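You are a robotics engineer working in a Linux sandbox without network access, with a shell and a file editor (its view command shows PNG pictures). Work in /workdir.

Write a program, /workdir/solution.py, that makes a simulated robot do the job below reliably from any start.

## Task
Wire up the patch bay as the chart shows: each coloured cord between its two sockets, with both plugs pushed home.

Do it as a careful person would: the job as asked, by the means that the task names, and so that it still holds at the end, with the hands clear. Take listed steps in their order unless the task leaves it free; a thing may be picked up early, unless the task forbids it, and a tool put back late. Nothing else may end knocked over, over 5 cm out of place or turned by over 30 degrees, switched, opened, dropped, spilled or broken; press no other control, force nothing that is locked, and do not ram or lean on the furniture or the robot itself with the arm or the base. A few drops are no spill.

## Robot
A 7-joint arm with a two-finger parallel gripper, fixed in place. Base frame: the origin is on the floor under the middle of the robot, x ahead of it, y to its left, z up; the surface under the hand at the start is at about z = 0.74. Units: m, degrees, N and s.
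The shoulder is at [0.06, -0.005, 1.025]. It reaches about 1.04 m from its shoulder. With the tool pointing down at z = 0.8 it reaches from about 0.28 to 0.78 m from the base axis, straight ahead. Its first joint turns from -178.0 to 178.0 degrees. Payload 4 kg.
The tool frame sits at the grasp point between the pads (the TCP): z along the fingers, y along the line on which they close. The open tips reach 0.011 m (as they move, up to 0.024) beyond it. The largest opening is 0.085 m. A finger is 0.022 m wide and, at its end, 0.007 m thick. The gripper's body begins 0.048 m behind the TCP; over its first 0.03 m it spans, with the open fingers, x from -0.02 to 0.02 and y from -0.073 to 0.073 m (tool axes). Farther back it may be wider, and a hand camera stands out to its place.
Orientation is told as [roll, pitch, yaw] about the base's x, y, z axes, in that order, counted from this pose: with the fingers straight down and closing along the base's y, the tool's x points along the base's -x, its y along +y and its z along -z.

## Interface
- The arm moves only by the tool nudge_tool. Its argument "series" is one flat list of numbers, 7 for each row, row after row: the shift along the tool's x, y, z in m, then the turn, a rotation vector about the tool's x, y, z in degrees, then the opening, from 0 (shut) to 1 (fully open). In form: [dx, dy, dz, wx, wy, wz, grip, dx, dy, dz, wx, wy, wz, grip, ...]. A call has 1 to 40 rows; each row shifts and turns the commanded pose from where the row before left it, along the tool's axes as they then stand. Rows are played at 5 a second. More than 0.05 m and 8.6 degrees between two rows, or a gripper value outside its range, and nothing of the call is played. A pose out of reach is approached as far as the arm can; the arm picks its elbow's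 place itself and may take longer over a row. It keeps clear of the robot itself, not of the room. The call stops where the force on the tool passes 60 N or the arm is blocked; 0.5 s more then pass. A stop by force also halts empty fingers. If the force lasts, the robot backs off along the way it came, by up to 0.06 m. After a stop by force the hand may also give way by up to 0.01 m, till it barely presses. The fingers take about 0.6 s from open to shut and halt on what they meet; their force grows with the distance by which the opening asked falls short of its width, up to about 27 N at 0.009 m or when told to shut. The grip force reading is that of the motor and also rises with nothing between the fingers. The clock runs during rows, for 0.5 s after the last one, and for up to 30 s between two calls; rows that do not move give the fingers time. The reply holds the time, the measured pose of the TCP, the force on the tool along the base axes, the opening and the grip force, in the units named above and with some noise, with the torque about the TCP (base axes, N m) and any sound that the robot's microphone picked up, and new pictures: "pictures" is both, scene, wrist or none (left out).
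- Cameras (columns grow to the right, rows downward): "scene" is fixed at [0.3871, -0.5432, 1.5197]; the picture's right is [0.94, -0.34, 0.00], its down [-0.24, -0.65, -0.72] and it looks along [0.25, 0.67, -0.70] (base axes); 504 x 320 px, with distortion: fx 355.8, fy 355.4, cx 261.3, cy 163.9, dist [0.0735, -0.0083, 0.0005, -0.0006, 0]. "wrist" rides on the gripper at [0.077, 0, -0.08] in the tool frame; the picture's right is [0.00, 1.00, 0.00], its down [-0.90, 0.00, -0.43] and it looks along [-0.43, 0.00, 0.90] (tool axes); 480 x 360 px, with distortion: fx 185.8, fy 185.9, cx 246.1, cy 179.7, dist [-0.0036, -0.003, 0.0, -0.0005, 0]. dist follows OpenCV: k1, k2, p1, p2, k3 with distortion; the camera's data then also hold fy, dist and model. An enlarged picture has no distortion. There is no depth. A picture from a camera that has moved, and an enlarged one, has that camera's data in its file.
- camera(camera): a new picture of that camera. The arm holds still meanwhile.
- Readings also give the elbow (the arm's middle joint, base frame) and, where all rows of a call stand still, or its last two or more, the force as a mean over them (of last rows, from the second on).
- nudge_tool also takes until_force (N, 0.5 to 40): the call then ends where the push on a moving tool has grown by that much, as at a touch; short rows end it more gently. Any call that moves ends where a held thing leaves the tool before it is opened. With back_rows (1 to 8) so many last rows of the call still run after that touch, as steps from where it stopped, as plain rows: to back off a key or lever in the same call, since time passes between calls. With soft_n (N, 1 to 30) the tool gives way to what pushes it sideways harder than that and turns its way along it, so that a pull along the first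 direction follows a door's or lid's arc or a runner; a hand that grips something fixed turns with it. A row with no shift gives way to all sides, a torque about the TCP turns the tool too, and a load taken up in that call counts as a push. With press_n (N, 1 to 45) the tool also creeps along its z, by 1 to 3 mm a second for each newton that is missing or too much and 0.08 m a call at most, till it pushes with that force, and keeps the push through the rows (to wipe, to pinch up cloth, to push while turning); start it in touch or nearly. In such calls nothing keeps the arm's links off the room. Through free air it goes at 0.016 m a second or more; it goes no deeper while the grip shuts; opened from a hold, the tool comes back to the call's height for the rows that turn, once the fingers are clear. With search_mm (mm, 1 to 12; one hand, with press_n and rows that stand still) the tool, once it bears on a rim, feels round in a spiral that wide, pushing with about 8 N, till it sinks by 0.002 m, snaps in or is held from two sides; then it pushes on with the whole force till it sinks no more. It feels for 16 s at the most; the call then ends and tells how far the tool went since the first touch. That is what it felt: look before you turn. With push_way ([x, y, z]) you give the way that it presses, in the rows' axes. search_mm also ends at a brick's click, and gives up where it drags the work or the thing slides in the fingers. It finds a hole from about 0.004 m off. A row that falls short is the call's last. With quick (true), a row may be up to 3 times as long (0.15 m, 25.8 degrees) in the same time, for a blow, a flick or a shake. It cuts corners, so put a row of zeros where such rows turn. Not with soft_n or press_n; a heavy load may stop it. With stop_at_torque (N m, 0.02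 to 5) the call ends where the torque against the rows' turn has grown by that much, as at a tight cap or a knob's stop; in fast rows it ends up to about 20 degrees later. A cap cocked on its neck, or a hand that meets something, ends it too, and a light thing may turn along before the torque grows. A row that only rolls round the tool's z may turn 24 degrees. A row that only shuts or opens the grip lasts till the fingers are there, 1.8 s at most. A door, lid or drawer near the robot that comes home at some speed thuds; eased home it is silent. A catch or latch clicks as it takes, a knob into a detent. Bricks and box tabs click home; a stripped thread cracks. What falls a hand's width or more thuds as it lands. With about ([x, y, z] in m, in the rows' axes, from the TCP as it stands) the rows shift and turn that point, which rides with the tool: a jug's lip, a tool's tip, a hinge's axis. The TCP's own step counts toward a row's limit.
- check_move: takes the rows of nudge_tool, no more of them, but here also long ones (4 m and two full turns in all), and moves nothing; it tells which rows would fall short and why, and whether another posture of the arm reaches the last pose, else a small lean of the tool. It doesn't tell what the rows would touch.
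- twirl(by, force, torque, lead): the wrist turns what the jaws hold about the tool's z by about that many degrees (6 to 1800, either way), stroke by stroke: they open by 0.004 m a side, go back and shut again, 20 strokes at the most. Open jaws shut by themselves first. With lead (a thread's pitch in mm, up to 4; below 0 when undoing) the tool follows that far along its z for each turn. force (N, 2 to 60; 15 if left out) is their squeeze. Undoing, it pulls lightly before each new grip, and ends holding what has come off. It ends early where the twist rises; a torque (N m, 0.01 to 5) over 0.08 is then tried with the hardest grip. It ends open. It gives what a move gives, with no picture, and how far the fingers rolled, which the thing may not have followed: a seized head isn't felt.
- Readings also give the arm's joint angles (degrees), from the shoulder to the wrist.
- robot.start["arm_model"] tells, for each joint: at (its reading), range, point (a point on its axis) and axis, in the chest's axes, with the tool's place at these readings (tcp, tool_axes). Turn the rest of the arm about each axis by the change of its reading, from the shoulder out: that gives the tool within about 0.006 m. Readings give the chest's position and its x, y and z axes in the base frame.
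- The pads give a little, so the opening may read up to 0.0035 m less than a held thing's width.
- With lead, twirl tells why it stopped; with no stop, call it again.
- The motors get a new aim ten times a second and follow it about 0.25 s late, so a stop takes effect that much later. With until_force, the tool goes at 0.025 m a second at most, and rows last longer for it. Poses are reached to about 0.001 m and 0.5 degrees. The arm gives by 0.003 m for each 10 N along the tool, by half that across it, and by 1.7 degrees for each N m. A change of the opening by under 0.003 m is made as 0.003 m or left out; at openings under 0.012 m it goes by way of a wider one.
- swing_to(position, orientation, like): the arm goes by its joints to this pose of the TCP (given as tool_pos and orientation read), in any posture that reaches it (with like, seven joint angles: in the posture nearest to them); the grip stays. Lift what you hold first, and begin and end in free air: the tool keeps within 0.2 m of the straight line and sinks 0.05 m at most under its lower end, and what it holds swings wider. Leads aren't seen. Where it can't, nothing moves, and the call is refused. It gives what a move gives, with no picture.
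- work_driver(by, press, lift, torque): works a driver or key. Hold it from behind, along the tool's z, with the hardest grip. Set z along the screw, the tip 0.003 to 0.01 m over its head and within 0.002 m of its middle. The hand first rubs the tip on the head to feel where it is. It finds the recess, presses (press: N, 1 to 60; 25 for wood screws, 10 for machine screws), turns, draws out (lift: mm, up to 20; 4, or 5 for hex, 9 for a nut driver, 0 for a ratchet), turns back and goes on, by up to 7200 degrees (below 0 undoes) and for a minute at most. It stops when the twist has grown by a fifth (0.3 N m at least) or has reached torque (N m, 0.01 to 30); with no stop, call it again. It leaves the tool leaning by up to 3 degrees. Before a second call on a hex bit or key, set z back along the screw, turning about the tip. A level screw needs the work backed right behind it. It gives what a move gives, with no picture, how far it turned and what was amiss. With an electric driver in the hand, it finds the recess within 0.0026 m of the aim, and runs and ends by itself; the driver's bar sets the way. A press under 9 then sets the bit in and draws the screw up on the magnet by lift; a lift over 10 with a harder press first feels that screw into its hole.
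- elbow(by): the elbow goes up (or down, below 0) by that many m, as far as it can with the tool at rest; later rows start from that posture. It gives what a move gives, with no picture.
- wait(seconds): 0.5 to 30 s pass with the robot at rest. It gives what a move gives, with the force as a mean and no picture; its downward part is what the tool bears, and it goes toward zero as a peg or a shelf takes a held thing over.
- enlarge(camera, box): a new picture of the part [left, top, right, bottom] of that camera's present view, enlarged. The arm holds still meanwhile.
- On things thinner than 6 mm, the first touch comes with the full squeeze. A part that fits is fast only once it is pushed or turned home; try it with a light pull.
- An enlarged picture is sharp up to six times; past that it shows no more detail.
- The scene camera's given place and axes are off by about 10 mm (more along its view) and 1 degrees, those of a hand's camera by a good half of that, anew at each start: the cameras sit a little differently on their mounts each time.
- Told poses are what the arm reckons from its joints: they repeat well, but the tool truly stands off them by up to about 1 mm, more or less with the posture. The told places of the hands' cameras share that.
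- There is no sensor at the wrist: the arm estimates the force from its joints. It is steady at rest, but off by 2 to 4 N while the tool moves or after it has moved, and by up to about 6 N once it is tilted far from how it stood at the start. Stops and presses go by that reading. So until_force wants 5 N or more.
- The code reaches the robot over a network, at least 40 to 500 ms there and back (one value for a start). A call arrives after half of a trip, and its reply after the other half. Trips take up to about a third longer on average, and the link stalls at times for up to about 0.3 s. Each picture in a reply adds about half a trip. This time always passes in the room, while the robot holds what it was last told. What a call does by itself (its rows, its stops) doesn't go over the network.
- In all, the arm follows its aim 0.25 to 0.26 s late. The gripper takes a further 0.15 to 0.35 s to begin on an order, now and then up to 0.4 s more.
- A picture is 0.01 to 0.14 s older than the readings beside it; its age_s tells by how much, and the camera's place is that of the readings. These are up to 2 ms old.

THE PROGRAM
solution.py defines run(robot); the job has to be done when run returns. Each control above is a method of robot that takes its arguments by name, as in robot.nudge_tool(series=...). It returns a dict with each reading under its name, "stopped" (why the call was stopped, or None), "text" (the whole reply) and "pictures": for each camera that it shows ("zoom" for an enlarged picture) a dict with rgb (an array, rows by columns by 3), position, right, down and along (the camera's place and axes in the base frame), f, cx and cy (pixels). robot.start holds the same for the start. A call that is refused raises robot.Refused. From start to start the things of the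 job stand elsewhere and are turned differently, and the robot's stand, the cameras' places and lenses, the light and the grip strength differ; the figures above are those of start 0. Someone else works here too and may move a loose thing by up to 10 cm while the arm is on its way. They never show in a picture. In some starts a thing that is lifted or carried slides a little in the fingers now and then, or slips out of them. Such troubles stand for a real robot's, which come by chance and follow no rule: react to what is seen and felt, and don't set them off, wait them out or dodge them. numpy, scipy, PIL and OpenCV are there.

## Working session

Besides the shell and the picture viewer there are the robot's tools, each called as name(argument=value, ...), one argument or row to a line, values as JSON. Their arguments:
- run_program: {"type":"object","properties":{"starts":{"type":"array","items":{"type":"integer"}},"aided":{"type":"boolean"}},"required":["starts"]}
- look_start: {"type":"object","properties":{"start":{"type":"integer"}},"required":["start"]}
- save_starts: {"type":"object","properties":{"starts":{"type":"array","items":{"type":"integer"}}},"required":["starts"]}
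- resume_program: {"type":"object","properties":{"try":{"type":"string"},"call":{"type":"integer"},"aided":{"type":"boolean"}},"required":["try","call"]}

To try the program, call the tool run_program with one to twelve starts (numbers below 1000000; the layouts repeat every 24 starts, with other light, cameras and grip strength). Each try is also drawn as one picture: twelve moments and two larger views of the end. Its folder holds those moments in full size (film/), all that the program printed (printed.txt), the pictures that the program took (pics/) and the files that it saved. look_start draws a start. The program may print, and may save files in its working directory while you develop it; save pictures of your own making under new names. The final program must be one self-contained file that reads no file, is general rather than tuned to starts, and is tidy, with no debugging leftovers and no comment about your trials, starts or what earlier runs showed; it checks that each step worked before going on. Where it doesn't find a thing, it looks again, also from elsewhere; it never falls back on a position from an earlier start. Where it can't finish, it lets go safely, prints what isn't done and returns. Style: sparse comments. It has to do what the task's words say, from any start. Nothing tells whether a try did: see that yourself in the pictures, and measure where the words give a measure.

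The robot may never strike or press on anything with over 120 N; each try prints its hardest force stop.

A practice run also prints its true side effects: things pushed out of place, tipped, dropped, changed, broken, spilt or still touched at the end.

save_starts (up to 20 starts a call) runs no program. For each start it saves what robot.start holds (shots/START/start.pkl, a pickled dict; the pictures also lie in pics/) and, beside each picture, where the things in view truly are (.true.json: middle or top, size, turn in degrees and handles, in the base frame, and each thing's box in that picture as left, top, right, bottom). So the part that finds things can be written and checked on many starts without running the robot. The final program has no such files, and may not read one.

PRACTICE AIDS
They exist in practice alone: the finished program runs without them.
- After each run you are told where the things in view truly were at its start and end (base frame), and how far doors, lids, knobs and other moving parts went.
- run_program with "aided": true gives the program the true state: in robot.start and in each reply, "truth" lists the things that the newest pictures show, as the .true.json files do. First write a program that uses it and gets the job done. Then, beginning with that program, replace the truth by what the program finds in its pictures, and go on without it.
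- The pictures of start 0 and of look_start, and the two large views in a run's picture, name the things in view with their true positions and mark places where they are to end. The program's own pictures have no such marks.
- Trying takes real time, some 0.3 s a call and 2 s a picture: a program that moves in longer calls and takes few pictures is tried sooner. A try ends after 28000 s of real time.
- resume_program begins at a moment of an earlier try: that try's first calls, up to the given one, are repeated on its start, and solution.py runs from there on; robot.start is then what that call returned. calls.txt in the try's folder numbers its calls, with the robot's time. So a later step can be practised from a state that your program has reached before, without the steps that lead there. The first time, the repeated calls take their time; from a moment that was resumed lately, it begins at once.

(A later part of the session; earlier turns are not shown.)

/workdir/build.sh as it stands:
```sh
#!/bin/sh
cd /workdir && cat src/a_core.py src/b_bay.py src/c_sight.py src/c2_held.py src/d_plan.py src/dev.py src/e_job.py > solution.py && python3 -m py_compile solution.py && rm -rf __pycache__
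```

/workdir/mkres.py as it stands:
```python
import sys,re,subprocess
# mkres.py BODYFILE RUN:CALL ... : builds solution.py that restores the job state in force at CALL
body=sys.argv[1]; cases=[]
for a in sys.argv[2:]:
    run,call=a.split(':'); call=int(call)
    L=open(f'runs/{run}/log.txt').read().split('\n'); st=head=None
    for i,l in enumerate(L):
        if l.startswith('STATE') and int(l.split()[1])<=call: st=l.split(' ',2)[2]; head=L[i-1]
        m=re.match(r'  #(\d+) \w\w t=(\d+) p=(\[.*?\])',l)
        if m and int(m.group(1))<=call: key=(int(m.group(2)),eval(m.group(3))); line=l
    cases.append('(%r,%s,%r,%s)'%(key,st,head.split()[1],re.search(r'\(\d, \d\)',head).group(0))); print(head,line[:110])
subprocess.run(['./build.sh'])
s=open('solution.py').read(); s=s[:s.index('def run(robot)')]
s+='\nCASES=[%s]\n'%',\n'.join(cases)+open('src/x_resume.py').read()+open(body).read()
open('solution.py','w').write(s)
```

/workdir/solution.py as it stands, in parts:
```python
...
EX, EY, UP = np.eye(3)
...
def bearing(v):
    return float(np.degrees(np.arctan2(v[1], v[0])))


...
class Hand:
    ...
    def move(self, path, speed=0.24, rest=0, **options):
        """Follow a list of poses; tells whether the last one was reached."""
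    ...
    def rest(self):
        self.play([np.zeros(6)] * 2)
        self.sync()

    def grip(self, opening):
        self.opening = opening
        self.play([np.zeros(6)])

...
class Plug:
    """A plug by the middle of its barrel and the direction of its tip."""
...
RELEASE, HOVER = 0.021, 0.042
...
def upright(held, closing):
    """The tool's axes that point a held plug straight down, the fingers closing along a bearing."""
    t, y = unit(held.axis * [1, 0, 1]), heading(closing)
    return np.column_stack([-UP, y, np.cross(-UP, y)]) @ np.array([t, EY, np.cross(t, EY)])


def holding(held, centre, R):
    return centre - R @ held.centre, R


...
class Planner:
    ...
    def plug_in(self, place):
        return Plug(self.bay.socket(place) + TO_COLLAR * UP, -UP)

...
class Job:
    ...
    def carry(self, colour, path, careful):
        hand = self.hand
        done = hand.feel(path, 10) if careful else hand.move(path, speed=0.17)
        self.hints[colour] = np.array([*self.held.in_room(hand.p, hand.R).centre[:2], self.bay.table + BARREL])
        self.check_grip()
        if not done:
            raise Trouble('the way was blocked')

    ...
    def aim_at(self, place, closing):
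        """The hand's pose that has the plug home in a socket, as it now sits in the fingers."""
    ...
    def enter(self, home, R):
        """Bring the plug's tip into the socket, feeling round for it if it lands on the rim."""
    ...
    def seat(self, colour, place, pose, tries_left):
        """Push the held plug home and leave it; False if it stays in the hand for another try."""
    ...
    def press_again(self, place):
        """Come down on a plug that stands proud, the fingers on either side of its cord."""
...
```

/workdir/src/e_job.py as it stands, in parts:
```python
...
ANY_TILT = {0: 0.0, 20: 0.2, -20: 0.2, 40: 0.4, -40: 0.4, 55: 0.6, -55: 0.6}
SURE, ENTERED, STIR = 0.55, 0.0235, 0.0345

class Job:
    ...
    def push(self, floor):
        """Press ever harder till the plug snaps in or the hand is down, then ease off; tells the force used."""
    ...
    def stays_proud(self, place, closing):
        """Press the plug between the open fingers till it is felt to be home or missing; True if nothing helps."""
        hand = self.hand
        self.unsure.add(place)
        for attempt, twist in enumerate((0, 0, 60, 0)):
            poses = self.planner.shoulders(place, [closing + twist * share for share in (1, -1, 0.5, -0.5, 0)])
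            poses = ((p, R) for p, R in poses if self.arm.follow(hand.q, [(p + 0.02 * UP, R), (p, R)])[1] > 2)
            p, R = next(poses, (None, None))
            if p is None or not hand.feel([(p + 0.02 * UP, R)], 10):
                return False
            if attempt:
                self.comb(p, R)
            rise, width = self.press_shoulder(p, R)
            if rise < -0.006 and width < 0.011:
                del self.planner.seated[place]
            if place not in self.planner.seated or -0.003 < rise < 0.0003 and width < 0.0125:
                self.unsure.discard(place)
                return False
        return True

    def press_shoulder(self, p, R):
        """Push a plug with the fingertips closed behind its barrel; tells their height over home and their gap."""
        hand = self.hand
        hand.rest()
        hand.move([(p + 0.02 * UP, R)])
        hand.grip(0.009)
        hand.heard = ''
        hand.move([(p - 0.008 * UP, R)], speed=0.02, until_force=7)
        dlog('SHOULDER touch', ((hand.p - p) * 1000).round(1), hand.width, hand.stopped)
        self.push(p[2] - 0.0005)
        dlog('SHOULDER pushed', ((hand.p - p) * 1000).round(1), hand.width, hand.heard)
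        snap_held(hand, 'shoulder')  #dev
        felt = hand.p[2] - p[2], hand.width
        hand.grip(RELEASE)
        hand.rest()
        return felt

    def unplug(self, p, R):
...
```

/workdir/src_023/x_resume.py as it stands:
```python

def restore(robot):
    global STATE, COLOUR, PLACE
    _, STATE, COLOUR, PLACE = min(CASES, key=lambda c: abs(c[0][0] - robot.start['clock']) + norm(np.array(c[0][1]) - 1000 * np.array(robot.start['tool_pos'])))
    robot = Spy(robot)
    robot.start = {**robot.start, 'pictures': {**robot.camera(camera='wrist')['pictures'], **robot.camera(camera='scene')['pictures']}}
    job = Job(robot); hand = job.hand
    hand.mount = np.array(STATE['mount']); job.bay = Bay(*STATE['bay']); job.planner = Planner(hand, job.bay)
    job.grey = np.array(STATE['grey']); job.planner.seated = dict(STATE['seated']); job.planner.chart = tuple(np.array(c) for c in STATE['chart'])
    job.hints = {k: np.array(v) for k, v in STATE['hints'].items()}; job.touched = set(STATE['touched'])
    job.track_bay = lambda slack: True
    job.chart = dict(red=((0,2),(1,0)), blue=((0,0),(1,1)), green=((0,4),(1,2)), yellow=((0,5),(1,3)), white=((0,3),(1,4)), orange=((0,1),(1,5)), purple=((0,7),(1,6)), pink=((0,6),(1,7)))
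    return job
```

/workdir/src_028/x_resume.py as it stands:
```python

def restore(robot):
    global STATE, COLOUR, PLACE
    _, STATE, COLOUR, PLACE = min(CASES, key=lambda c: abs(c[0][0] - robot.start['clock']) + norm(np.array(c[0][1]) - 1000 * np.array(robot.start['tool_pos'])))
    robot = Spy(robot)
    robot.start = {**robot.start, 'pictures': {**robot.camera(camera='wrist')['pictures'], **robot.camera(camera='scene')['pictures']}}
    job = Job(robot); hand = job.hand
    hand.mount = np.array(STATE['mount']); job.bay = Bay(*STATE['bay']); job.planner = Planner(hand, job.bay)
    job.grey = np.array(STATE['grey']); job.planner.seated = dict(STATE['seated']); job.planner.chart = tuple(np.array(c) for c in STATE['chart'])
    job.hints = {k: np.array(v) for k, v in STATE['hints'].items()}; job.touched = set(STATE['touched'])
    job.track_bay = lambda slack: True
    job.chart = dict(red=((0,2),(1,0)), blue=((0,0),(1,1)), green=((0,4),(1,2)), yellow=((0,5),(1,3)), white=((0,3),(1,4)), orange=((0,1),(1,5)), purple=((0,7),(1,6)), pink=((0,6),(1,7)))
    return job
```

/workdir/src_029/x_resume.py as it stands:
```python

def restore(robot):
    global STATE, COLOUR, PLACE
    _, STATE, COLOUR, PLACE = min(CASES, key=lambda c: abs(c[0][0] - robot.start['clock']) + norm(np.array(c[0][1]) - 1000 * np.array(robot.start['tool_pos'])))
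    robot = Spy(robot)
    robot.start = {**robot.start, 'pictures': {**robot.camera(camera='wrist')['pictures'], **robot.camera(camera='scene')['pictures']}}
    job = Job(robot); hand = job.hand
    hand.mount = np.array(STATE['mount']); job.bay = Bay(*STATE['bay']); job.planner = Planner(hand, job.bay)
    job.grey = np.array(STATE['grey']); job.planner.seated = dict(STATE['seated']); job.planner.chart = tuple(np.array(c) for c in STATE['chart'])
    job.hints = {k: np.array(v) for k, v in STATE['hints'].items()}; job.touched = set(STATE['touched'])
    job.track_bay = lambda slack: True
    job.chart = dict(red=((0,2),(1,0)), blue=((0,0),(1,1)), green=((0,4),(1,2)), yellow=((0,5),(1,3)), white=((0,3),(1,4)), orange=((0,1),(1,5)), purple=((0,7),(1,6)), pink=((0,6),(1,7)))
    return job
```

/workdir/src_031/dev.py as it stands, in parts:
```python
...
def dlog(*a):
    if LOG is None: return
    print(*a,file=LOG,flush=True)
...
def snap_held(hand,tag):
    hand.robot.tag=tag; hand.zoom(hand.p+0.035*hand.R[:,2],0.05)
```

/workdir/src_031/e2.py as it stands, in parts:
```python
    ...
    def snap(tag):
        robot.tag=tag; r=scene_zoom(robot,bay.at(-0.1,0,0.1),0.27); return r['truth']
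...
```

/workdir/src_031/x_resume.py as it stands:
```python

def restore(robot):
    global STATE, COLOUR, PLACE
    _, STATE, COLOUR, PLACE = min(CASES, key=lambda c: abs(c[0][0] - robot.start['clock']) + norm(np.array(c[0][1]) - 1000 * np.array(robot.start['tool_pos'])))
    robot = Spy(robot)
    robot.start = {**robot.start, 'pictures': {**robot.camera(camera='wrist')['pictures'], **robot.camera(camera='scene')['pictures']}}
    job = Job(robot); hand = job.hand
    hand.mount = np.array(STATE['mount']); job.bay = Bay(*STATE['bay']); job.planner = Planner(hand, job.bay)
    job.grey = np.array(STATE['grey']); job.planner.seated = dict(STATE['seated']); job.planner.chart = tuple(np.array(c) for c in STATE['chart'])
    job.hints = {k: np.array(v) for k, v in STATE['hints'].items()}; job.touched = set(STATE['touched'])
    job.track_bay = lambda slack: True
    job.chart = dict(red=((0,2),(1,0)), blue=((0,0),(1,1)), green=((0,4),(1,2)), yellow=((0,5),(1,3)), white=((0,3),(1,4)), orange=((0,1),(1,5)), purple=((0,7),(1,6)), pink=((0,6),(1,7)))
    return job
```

```bash
cd /workdir; cp -r src src_032; cp solution.py solution_032.py; python3 - <<'E'
s=open('src/e_job.py').read()
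old="""        self.push(p[2] - 0.0005)
        dlog('SHOULDER pushed', ((hand.p - p) * 1000).round(1), hand.width, hand.heard)
        snap_held(hand, 'shoulder')  #dev
        felt = hand.p[2] - p[2], hand.width
        hand.grip(RELEASE)
        hand.rest()
        return felt
"""
new="""        force = self.push(p[2] - 0.0005)
        dlog('SHOULDER pushed', ((hand.p - p) * 1000).round(1), hand.width, hand.heard, force)
        snap_held(hand, 'shoulder')  #dev
        rise, width = hand.p[2] - p[2], hand.width
        if force > 25 and rise < FLUSH:  # a cord under the collar lifts the plug again once the push is off
            hand.move([(p + 0.008 * UP, R)])
            hand.rest()
            hand.move([(p - 0.008 * UP, R)], speed=0.02, until_force=7)
            dlog('SHOULDER again', ((hand.p - p) * 1000).round(1), hand.width, hand.stopped)
            rise = max(rise, hand.p[2] - p[2] - 0.001)
        hand.grip(RELEASE)
        hand.rest()
        return rise, width
"""
assert old in s
s=s.replace(old,new)
s=s.replace("-0.003 < rise < 0.0003 and","-0.003 < rise < FLUSH and")
s=s.replace("SURE, ENTERED, STIR = 0.55, 0.0235, 0.0345","SURE, FLUSH, ENTERED, STIR = 0.55, 0.0003, 0.0235, 0.0345")
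open('src/e_job.py','w').write(s)
E
grep -n "FLUSH" src/*.py; sed -n 375,392p src/e_job.py; grep -n "SHOULDER pushed" -B8 runs/032_start*/log.txt | grep -E "SHOULDER|F=\[[-0-9]+, [-0-9]+, (3[3-9]|4[0-9])\]" | cut -c1-150; cat runs/032_start25/calls.txt | sed -n 435,445p | cut -c1-150
```

```text
src/e_job.py:6:SURE, FLUSH, ENTERED, STIR = 0.55, 0.0003, 0.0235, 0.0345
src/e_job.py:417:            if place not in self.planner.seated or -0.003 < rise < FLUSH and width < 0.0125:
src/e_job.py:435:        if force > 25 and rise < FLUSH:  # a cord under the collar lifts the plug again once the push is off
                used = force
        hand.press_down(5, 6)
        return used

    def seat(self, colour, place, pose, tries_left):
        """Push the held plug home and leave it; False if it stays in the hand for another try."""
        hand, held, level = self.hand, self.held, self.planner.plug_in(place).centre[2]
        force = self.push(pose[0][2] - 0.004)
        dlog('pushed', ((self.held.in_room(hand.p, hand.R).centre - self.planner.plug_in(place).centre) * 1000).round(1), force, hand.heard)
        if 'snap' not in hand.heard:
            self.measure()
        proud = self.held.in_room(hand.p, hand.R).centre[2] - level
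        if 'snap' not in hand.heard and proud > ENTERED:
            return False
        self.let_go(RELEASE)
        self.planner.seated[place] = colour
        home = 'snap' in hand.heard and force <= 25 and -0.003 < proud < 0.001
        if not home and self.stays_proud(place, bearing(pose[1][:, 1])) and tries_left and self.unplug(*pose):
runs/032_start25/log.txt-242-SHOULDER touch [-0.3  0.2 -7.8] 0.0097 False
runs/032_start25/log.txt:244:SHOULDER pushed [ -1.7  -1.5 -18.3] 0.0097 
runs/032_start25/log.txt-323-SHOULDER touch [ 0.4 -0.1  4.1] 0.009 True
runs/032_start25/log.txt-326-  #227 nu t=454 p=[544, 353, 845] o=[1, 1, -75] F=[-5, -4, 37] w=0.0090 q=[25, 51, -23, 69, 20, 63, 56] real 7/728 
runs/032_start25/log.txt-327-  #228 nu t=457 p=[543, 353, 845] o=[1, 1, -75] F=[-5, -5, 47] w=0.0094 q=[24, 51, -23, 70, 20, 62, 56] real 8/736 
runs/032_start25/log.txt:329:SHOULDER pushed [ 0.1 -0.4  2.2] 0.0094 
runs/032_start25/log.txt-363-SHOULDER touch [0.8 1.1 6.5] 0.009 True
runs/032_start25/log.txt:366:SHOULDER pushed [-0.1  0.6 -0.5] 0.009 snap
runs/032_start25/log.txt-417-SHOULDER touch [ 0.4  0.6 -0.2] 0.0086 True
runs/032_start25/log.txt:420:SHOULDER pushed [ 0.4  0.7 -0.5] 0.009 
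runs/032_start25/log.txt-531-SHOULDER touch [-0.3  0.5 -8.6] 0.0086 False
runs/032_start25/log.txt:533:SHOULDER pushed [ -2.5  -1.  -20.7] 0.0086 
runs/032_start25/log.txt-644-SHOULDER touch [0.7 0.  3.5] 0.009 True
runs/032_start25/log.txt-647-  #446 nu t=904 p=[597, 277, 845] o=[-1, 0, 136] F=[-3, -3, 36] w=0.0094 q=[40, 51, 27, 69, 156, -64, 124] real 8/1583 
runs/032_start25/log.txt-648-  #447 nu t=906 p=[597, 277, 843] o=[-2, 0, 136] F=[-4, -3, 48] w=0.0097 q=[40, 51, 27, 70, 156, -63, 124] real 8/1591 he
runs/032_start25/log.txt:650:SHOULDER pushed [ 0.7 -0.2  0.2] 0.009 snap
runs/032_start25/log.txt-774-SHOULDER touch [ 0.4 -0.1 -0.1] 0.0086 True
runs/032_start25/log.txt:777:SHOULDER pushed [ 0.3 -0.  -0.3] 0.0086 
runs/032_start25/log.txt-886-SHOULDER touch [-0.   0.6 -7.7] 0.0086 False
runs/032_start25/log.txt:888:SHOULDER pushed [ -1.6  -0.5 -15.5] 0.0086 
runs/032_start25/log.txt-971-SHOULDER touch [0.2 1.2 3.6] 0.009 True
runs/032_start25/log.txt-974-  #672 nu t=1415 p=[545, 240, 845] o=[1, 1, -89] F=[-3, 0, 36] w=0.0094 q=[38, 43, 21, 84, -18, 55, 79] real 11/2643 
runs/032_start25/log.txt-975-  #673 nu t=1417 p=[545, 241, 844] o=[1, 1, -89] F=[-5, 0, 48] w=0.0097 q=[38, 43, 21, 85, -18, 54, 79] real 12/2655 hear
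runs/032_start25/log.txt:977:SHOULDER pushed [0.3 1.8 1.6] 0.009 snap
runs/032_start25/log.txt-1019-SHOULDER touch [-1.   0.8 14.3] 0.009 True
runs/032_start25/log.txt:1023:SHOULDER pushed [-1.2  0.2 -0.2] 0.009 
runs/032_start25/log.txt-1123-SHOULDER touch [ 1.   0.8 -0.3] 0.0094 True
runs/032_start25/log.txt:1126:SHOULDER pushed [ 0.9  0.7 -0.4] 0.0094 
runs/032_start30/log.txt-236-SHOULDER touch [-0.   0.4 -7.8] 0.0095 False
runs/032_start30/log.txt:238:SHOULDER pushed [ -0.6  -0.4 -12.9] 0.0095 
runs/032_start30/log.txt-458-SHOULDER touch [-0.4 -0.7 -8.5] 0.008 False
runs/032_start30/log.txt:460:SHOULDER pushed [ -0.3  -0.8 -10.2] 0.008 
runs/032_start30/log.txt-517-SHOULDER touch [ 0.1  0.2 -0.1] 0.0087 True
runs/032_start30/log.txt:520:SHOULDER pushed [ 0.1  0.5 -0. ] 0.0087 
runs/032_start30/log.txt-738-SHOULDER touch [ 0.8 -0.  -7.8] 0.0095 False
runs/032_start30/log.txt:740:SHOULDER pushed [ -0.    0.1 -10. ] 0.0095 
runs/032_start37/log.txt-181-SHOULDER touch [ 0.5  0.6 -0. ] 0.0084 True
runs/032_start37/log.txt:184:SHOULDER pushed [ 0.3  0.8 -0.3] 0.0087 
runs/032_start37/log.txt-249-SHOULDER touch [-0.1  0.5 -7.1] 0.0096 False
runs/032_start37/log.txt:251:SHOULDER pushed [ -0.9  -0.6 -12.9] 0.0096 
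runs/032_start37/log.txt-472-SHOULDER touch [ 0.7 -0.  19.8] 0.0132 True
runs/032_start37/log.txt:476:SHOULDER pushed [ -6.2  -4.7 -15.6] 0.0132 
runs/032_start37/log.txt-513-SHOULDER touch [-0.1 -0.7 -8.1] 0.0099 False
runs/032_start37/log.txt:515:SHOULDER pushed [ -0.7  -0.9 -13.8] 0.0099 
runs/032_start37/log.txt-598-SHOULDER touch [1.2 0.4 4.1] 0.0099 True
runs/032_start37/log.txt-601-  #414 nu t=855 p=[666, 133, 846] o=[0, -2, -3] F=[-4, 0, 38] w=0.0087 q=[5, 52, -15, 64, 14, 64, 156] real 9/1568 
runs/032_start37/log.txt-602-  #415 nu t=858 p=[666, 133, 845] o=[0, -2, -3] F=[-6, -2, 48] w=0.0087 q=[5, 52, -15, 64, 14, 63, 156] real 9/1577 
runs/032_start37/log.txt:604:SHOULDER pushed [0.7 0.6 2.5] 0.0087 
runs/032_start37/log.txt-642-SHOULDER touch [ 0.4 -0.4  7.6] 0.0087 True
runs/032_start37/log.txt:645:SHOULDER pushed [-0.5 -0.  -0.5] 0.0087 snap
runs/032_start37/log.txt-763-SHOULDER touch [ 0.8  0.3 -0. ] 0.0087 True
runs/032_start37/log.txt:766:SHOULDER pushed [ 0.6 -0.  -0.2] 0.0087 
runs/032_start37/log.txt-874-SHOULDER touch [-0.1 -0.3 -7.5] 0.0093 False
runs/032_start37/log.txt:876:SHOULDER pushed [ -1.1  -0.4 -12.3] 0.0093 
runs/032_start44/log.txt-239-SHOULDER touch [ 0.  -0.3 -7.8] 0.0092 False
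runs/032_start44/log.txt:241:SHOULDER pushed [ -1.6  -0.2 -13.4] 0.0096 
runs/032_start44/log.txt-461-SHOULDER touch [-1.  -0.1 20.2] 0.0136 True
runs/032_start44/log.txt:465:SHOULDER pushed [ -5.1  -5.1 -14. ] 0.0132 
runs/032_start44/log.txt-498-SHOULDER touch [-0.4  0.7 -8.4] 0.0092 False
runs/032_start44/log.txt:500:SHOULDER pushed [ -3.3  -1.7 -22. ] 0.0092 
runs/032_start44/log.txt-793-SHOULDER touch [ 0.6 -0.2 -7.3] 0.0096 False
runs/032_start44/log.txt:795:SHOULDER pushed [ -1.5  -1.  -16.8] 0.0096 
435 884.9 s nudge_tool
436 886.7 s nudge_tool
437 886.8 s enlarge
438 889.1 s nudge_tool
439 892.0 s nudge_tool
440 893.0 s nudge_tool
441 893.8 s nudge_tool
442 895.0 s nudge_tool
443 896.9 s nudge_tool
444 899.3 s nudge_tool
445 901.7 s nudge_tool
```

```bash
cd /workdir; cat > src/x_again.py <<'E'

def run(robot):
    job = restore(robot); hand = job.hand; hand.opening = 0; job.least_width = 0.01
    self, colour, place = job, COLOUR, PLACE
    a = np.radians(58)
    job.held = Plug(np.array([-0.0036, 0, 0.0259]), np.array([np.cos(a), 0, np.sin(a)]))
    closing = bearing(hand.R[:, 1])
    hand.robot.tag = 'pushed ' + colour
    home, R = holding(job.held, job.planner.plug_in(place).centre, upright(job.held, closing))
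    top = home[2] + 0.08
    push, count = job.push, []
    job.push = lambda floor: push(floor) if count.append(0) or len(count) > 1 else 45
    done = job.seat(colour, place, (home, R), 2)
    for tries_left in (1, 0):
        if done: break
        dlog('MISSED')
        self.carry(colour, [(np.array([*hand.p[:2], top]), R)], True)
        home, R = self.aim_at(place, closing)
        self.carry(colour, [(np.array([*home[:2], top]), R), (home + HOVER * UP, R)], True)
        home, R = self.aim_at(place, closing)
        done = self.enter(home, R) and self.seat(colour, place, (home, R), tries_left)
    snap(hand, job.bay, 'scene end')
    print(done, job.unsure)
    job.push = lambda floor: max(push(floor), 35)
    for place in ((0, 2), (1, 0), (1, 1)):
        job.press_again(place)
    print(job.unsure)
E
python3 mkres.py src/x_again.py 032_start25:436 && python3 -m py_compile solution.py; rm -rf __pycache__
```

```text
== green (1, 2) twin (0, 4) laid True   #436 nu t=887 p=[607, 268, 815] o=[-1, -32, 136] F=[6, 4, 4] w=0.0133 q=[17, 66, 14, 46, 142, -90, 134] real
```

resume_program(
  try="032_start25",
  call=436,
  aided=true,
)

```text
start 25: the program ran to its end; ended at 1280 s after 267 calls; force stops 1, the hardest at 60 N; side effects: none; picture: runs/033_start25/film.png
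truly, at the start (base frame, m): orange patch cord middle [0.539, -0.129, 0.752]; orange jack plug middle [0.522, -0.011, 0.756], turned -179.0 degrees; orange jack plug middle [0.556, -0.011, 0.756], turned -180.0 degrees; green patch cord middle [0.539, 0.589, 0.752]; green jack plug middle [0.522, 0.471, 0.756], turned 0.0 degrees; green jack plug middle [0.556, 0.471, 0.756], turned -1.0 degrees; red patch cord middle [0.613, 0.589, 0.752]; red jack plug middle [0.596, 0.471, 0.756], turned -1.0 degrees; red jack plug middle [0.63, 0.471, 0.756], turned -180.0 degrees; white patch cord middle [0.687, 0.589, 0.752]; white jack plug middle [0.67, 0.471, 0.756], turned 0.0 degrees; white jack plug middle [0.704, 0.471, 0.756], turned -1.0 degrees; purple patch cord middle [0.761, 0.589, 0.752]; purple jack plug middle [0.744, 0.471, 0.756], turned -1.0 degrees; purple jack plug middle [0.778, 0.471, 0.756], turned -180.0 degrees; blue patch cord middle [0.613, -0.129, 0.752]
truly, at the end (base frame, m): orange patch cord middle [0.539, -0.129, 0.752]; orange jack plug middle [0.522, -0.011, 0.756], turned 0.0 degrees; orange jack plug middle [0.556, -0.011, 0.756], turned -1.0 degrees; green patch cord middle [0.578, 0.258, 0.82]; green jack plug middle [0.538, 0.197, 0.792], turned -78.0 degrees; green jack plug middle [0.583, 0.277, 0.792], turned 27.0 degrees; red patch cord middle [0.518, 0.329, 0.817]; red jack plug middle [0.529, 0.266, 0.816], turned -78.0 degrees; red jack plug middle [0.577, 0.353, 0.792], turned -170.0 degrees; white patch cord middle [0.687, 0.589, 0.752]; white jack plug middle [0.67, 0.471, 0.756], turned 0.0 degrees; white jack plug middle [0.704, 0.471, 0.756], turned -1.0 degrees; purple patch cord middle [0.761, 0.589, 0.752];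 purple jack plug middle [0.744, 0.471, 0.756], turned -1.0 degrees; purple jack plug middle [0.778, 0.471, 0.756], turned -180.0 degrees; blue patch cord middle [0.509, 0.302, 0.834]
True set()
{(1, 1)}
```

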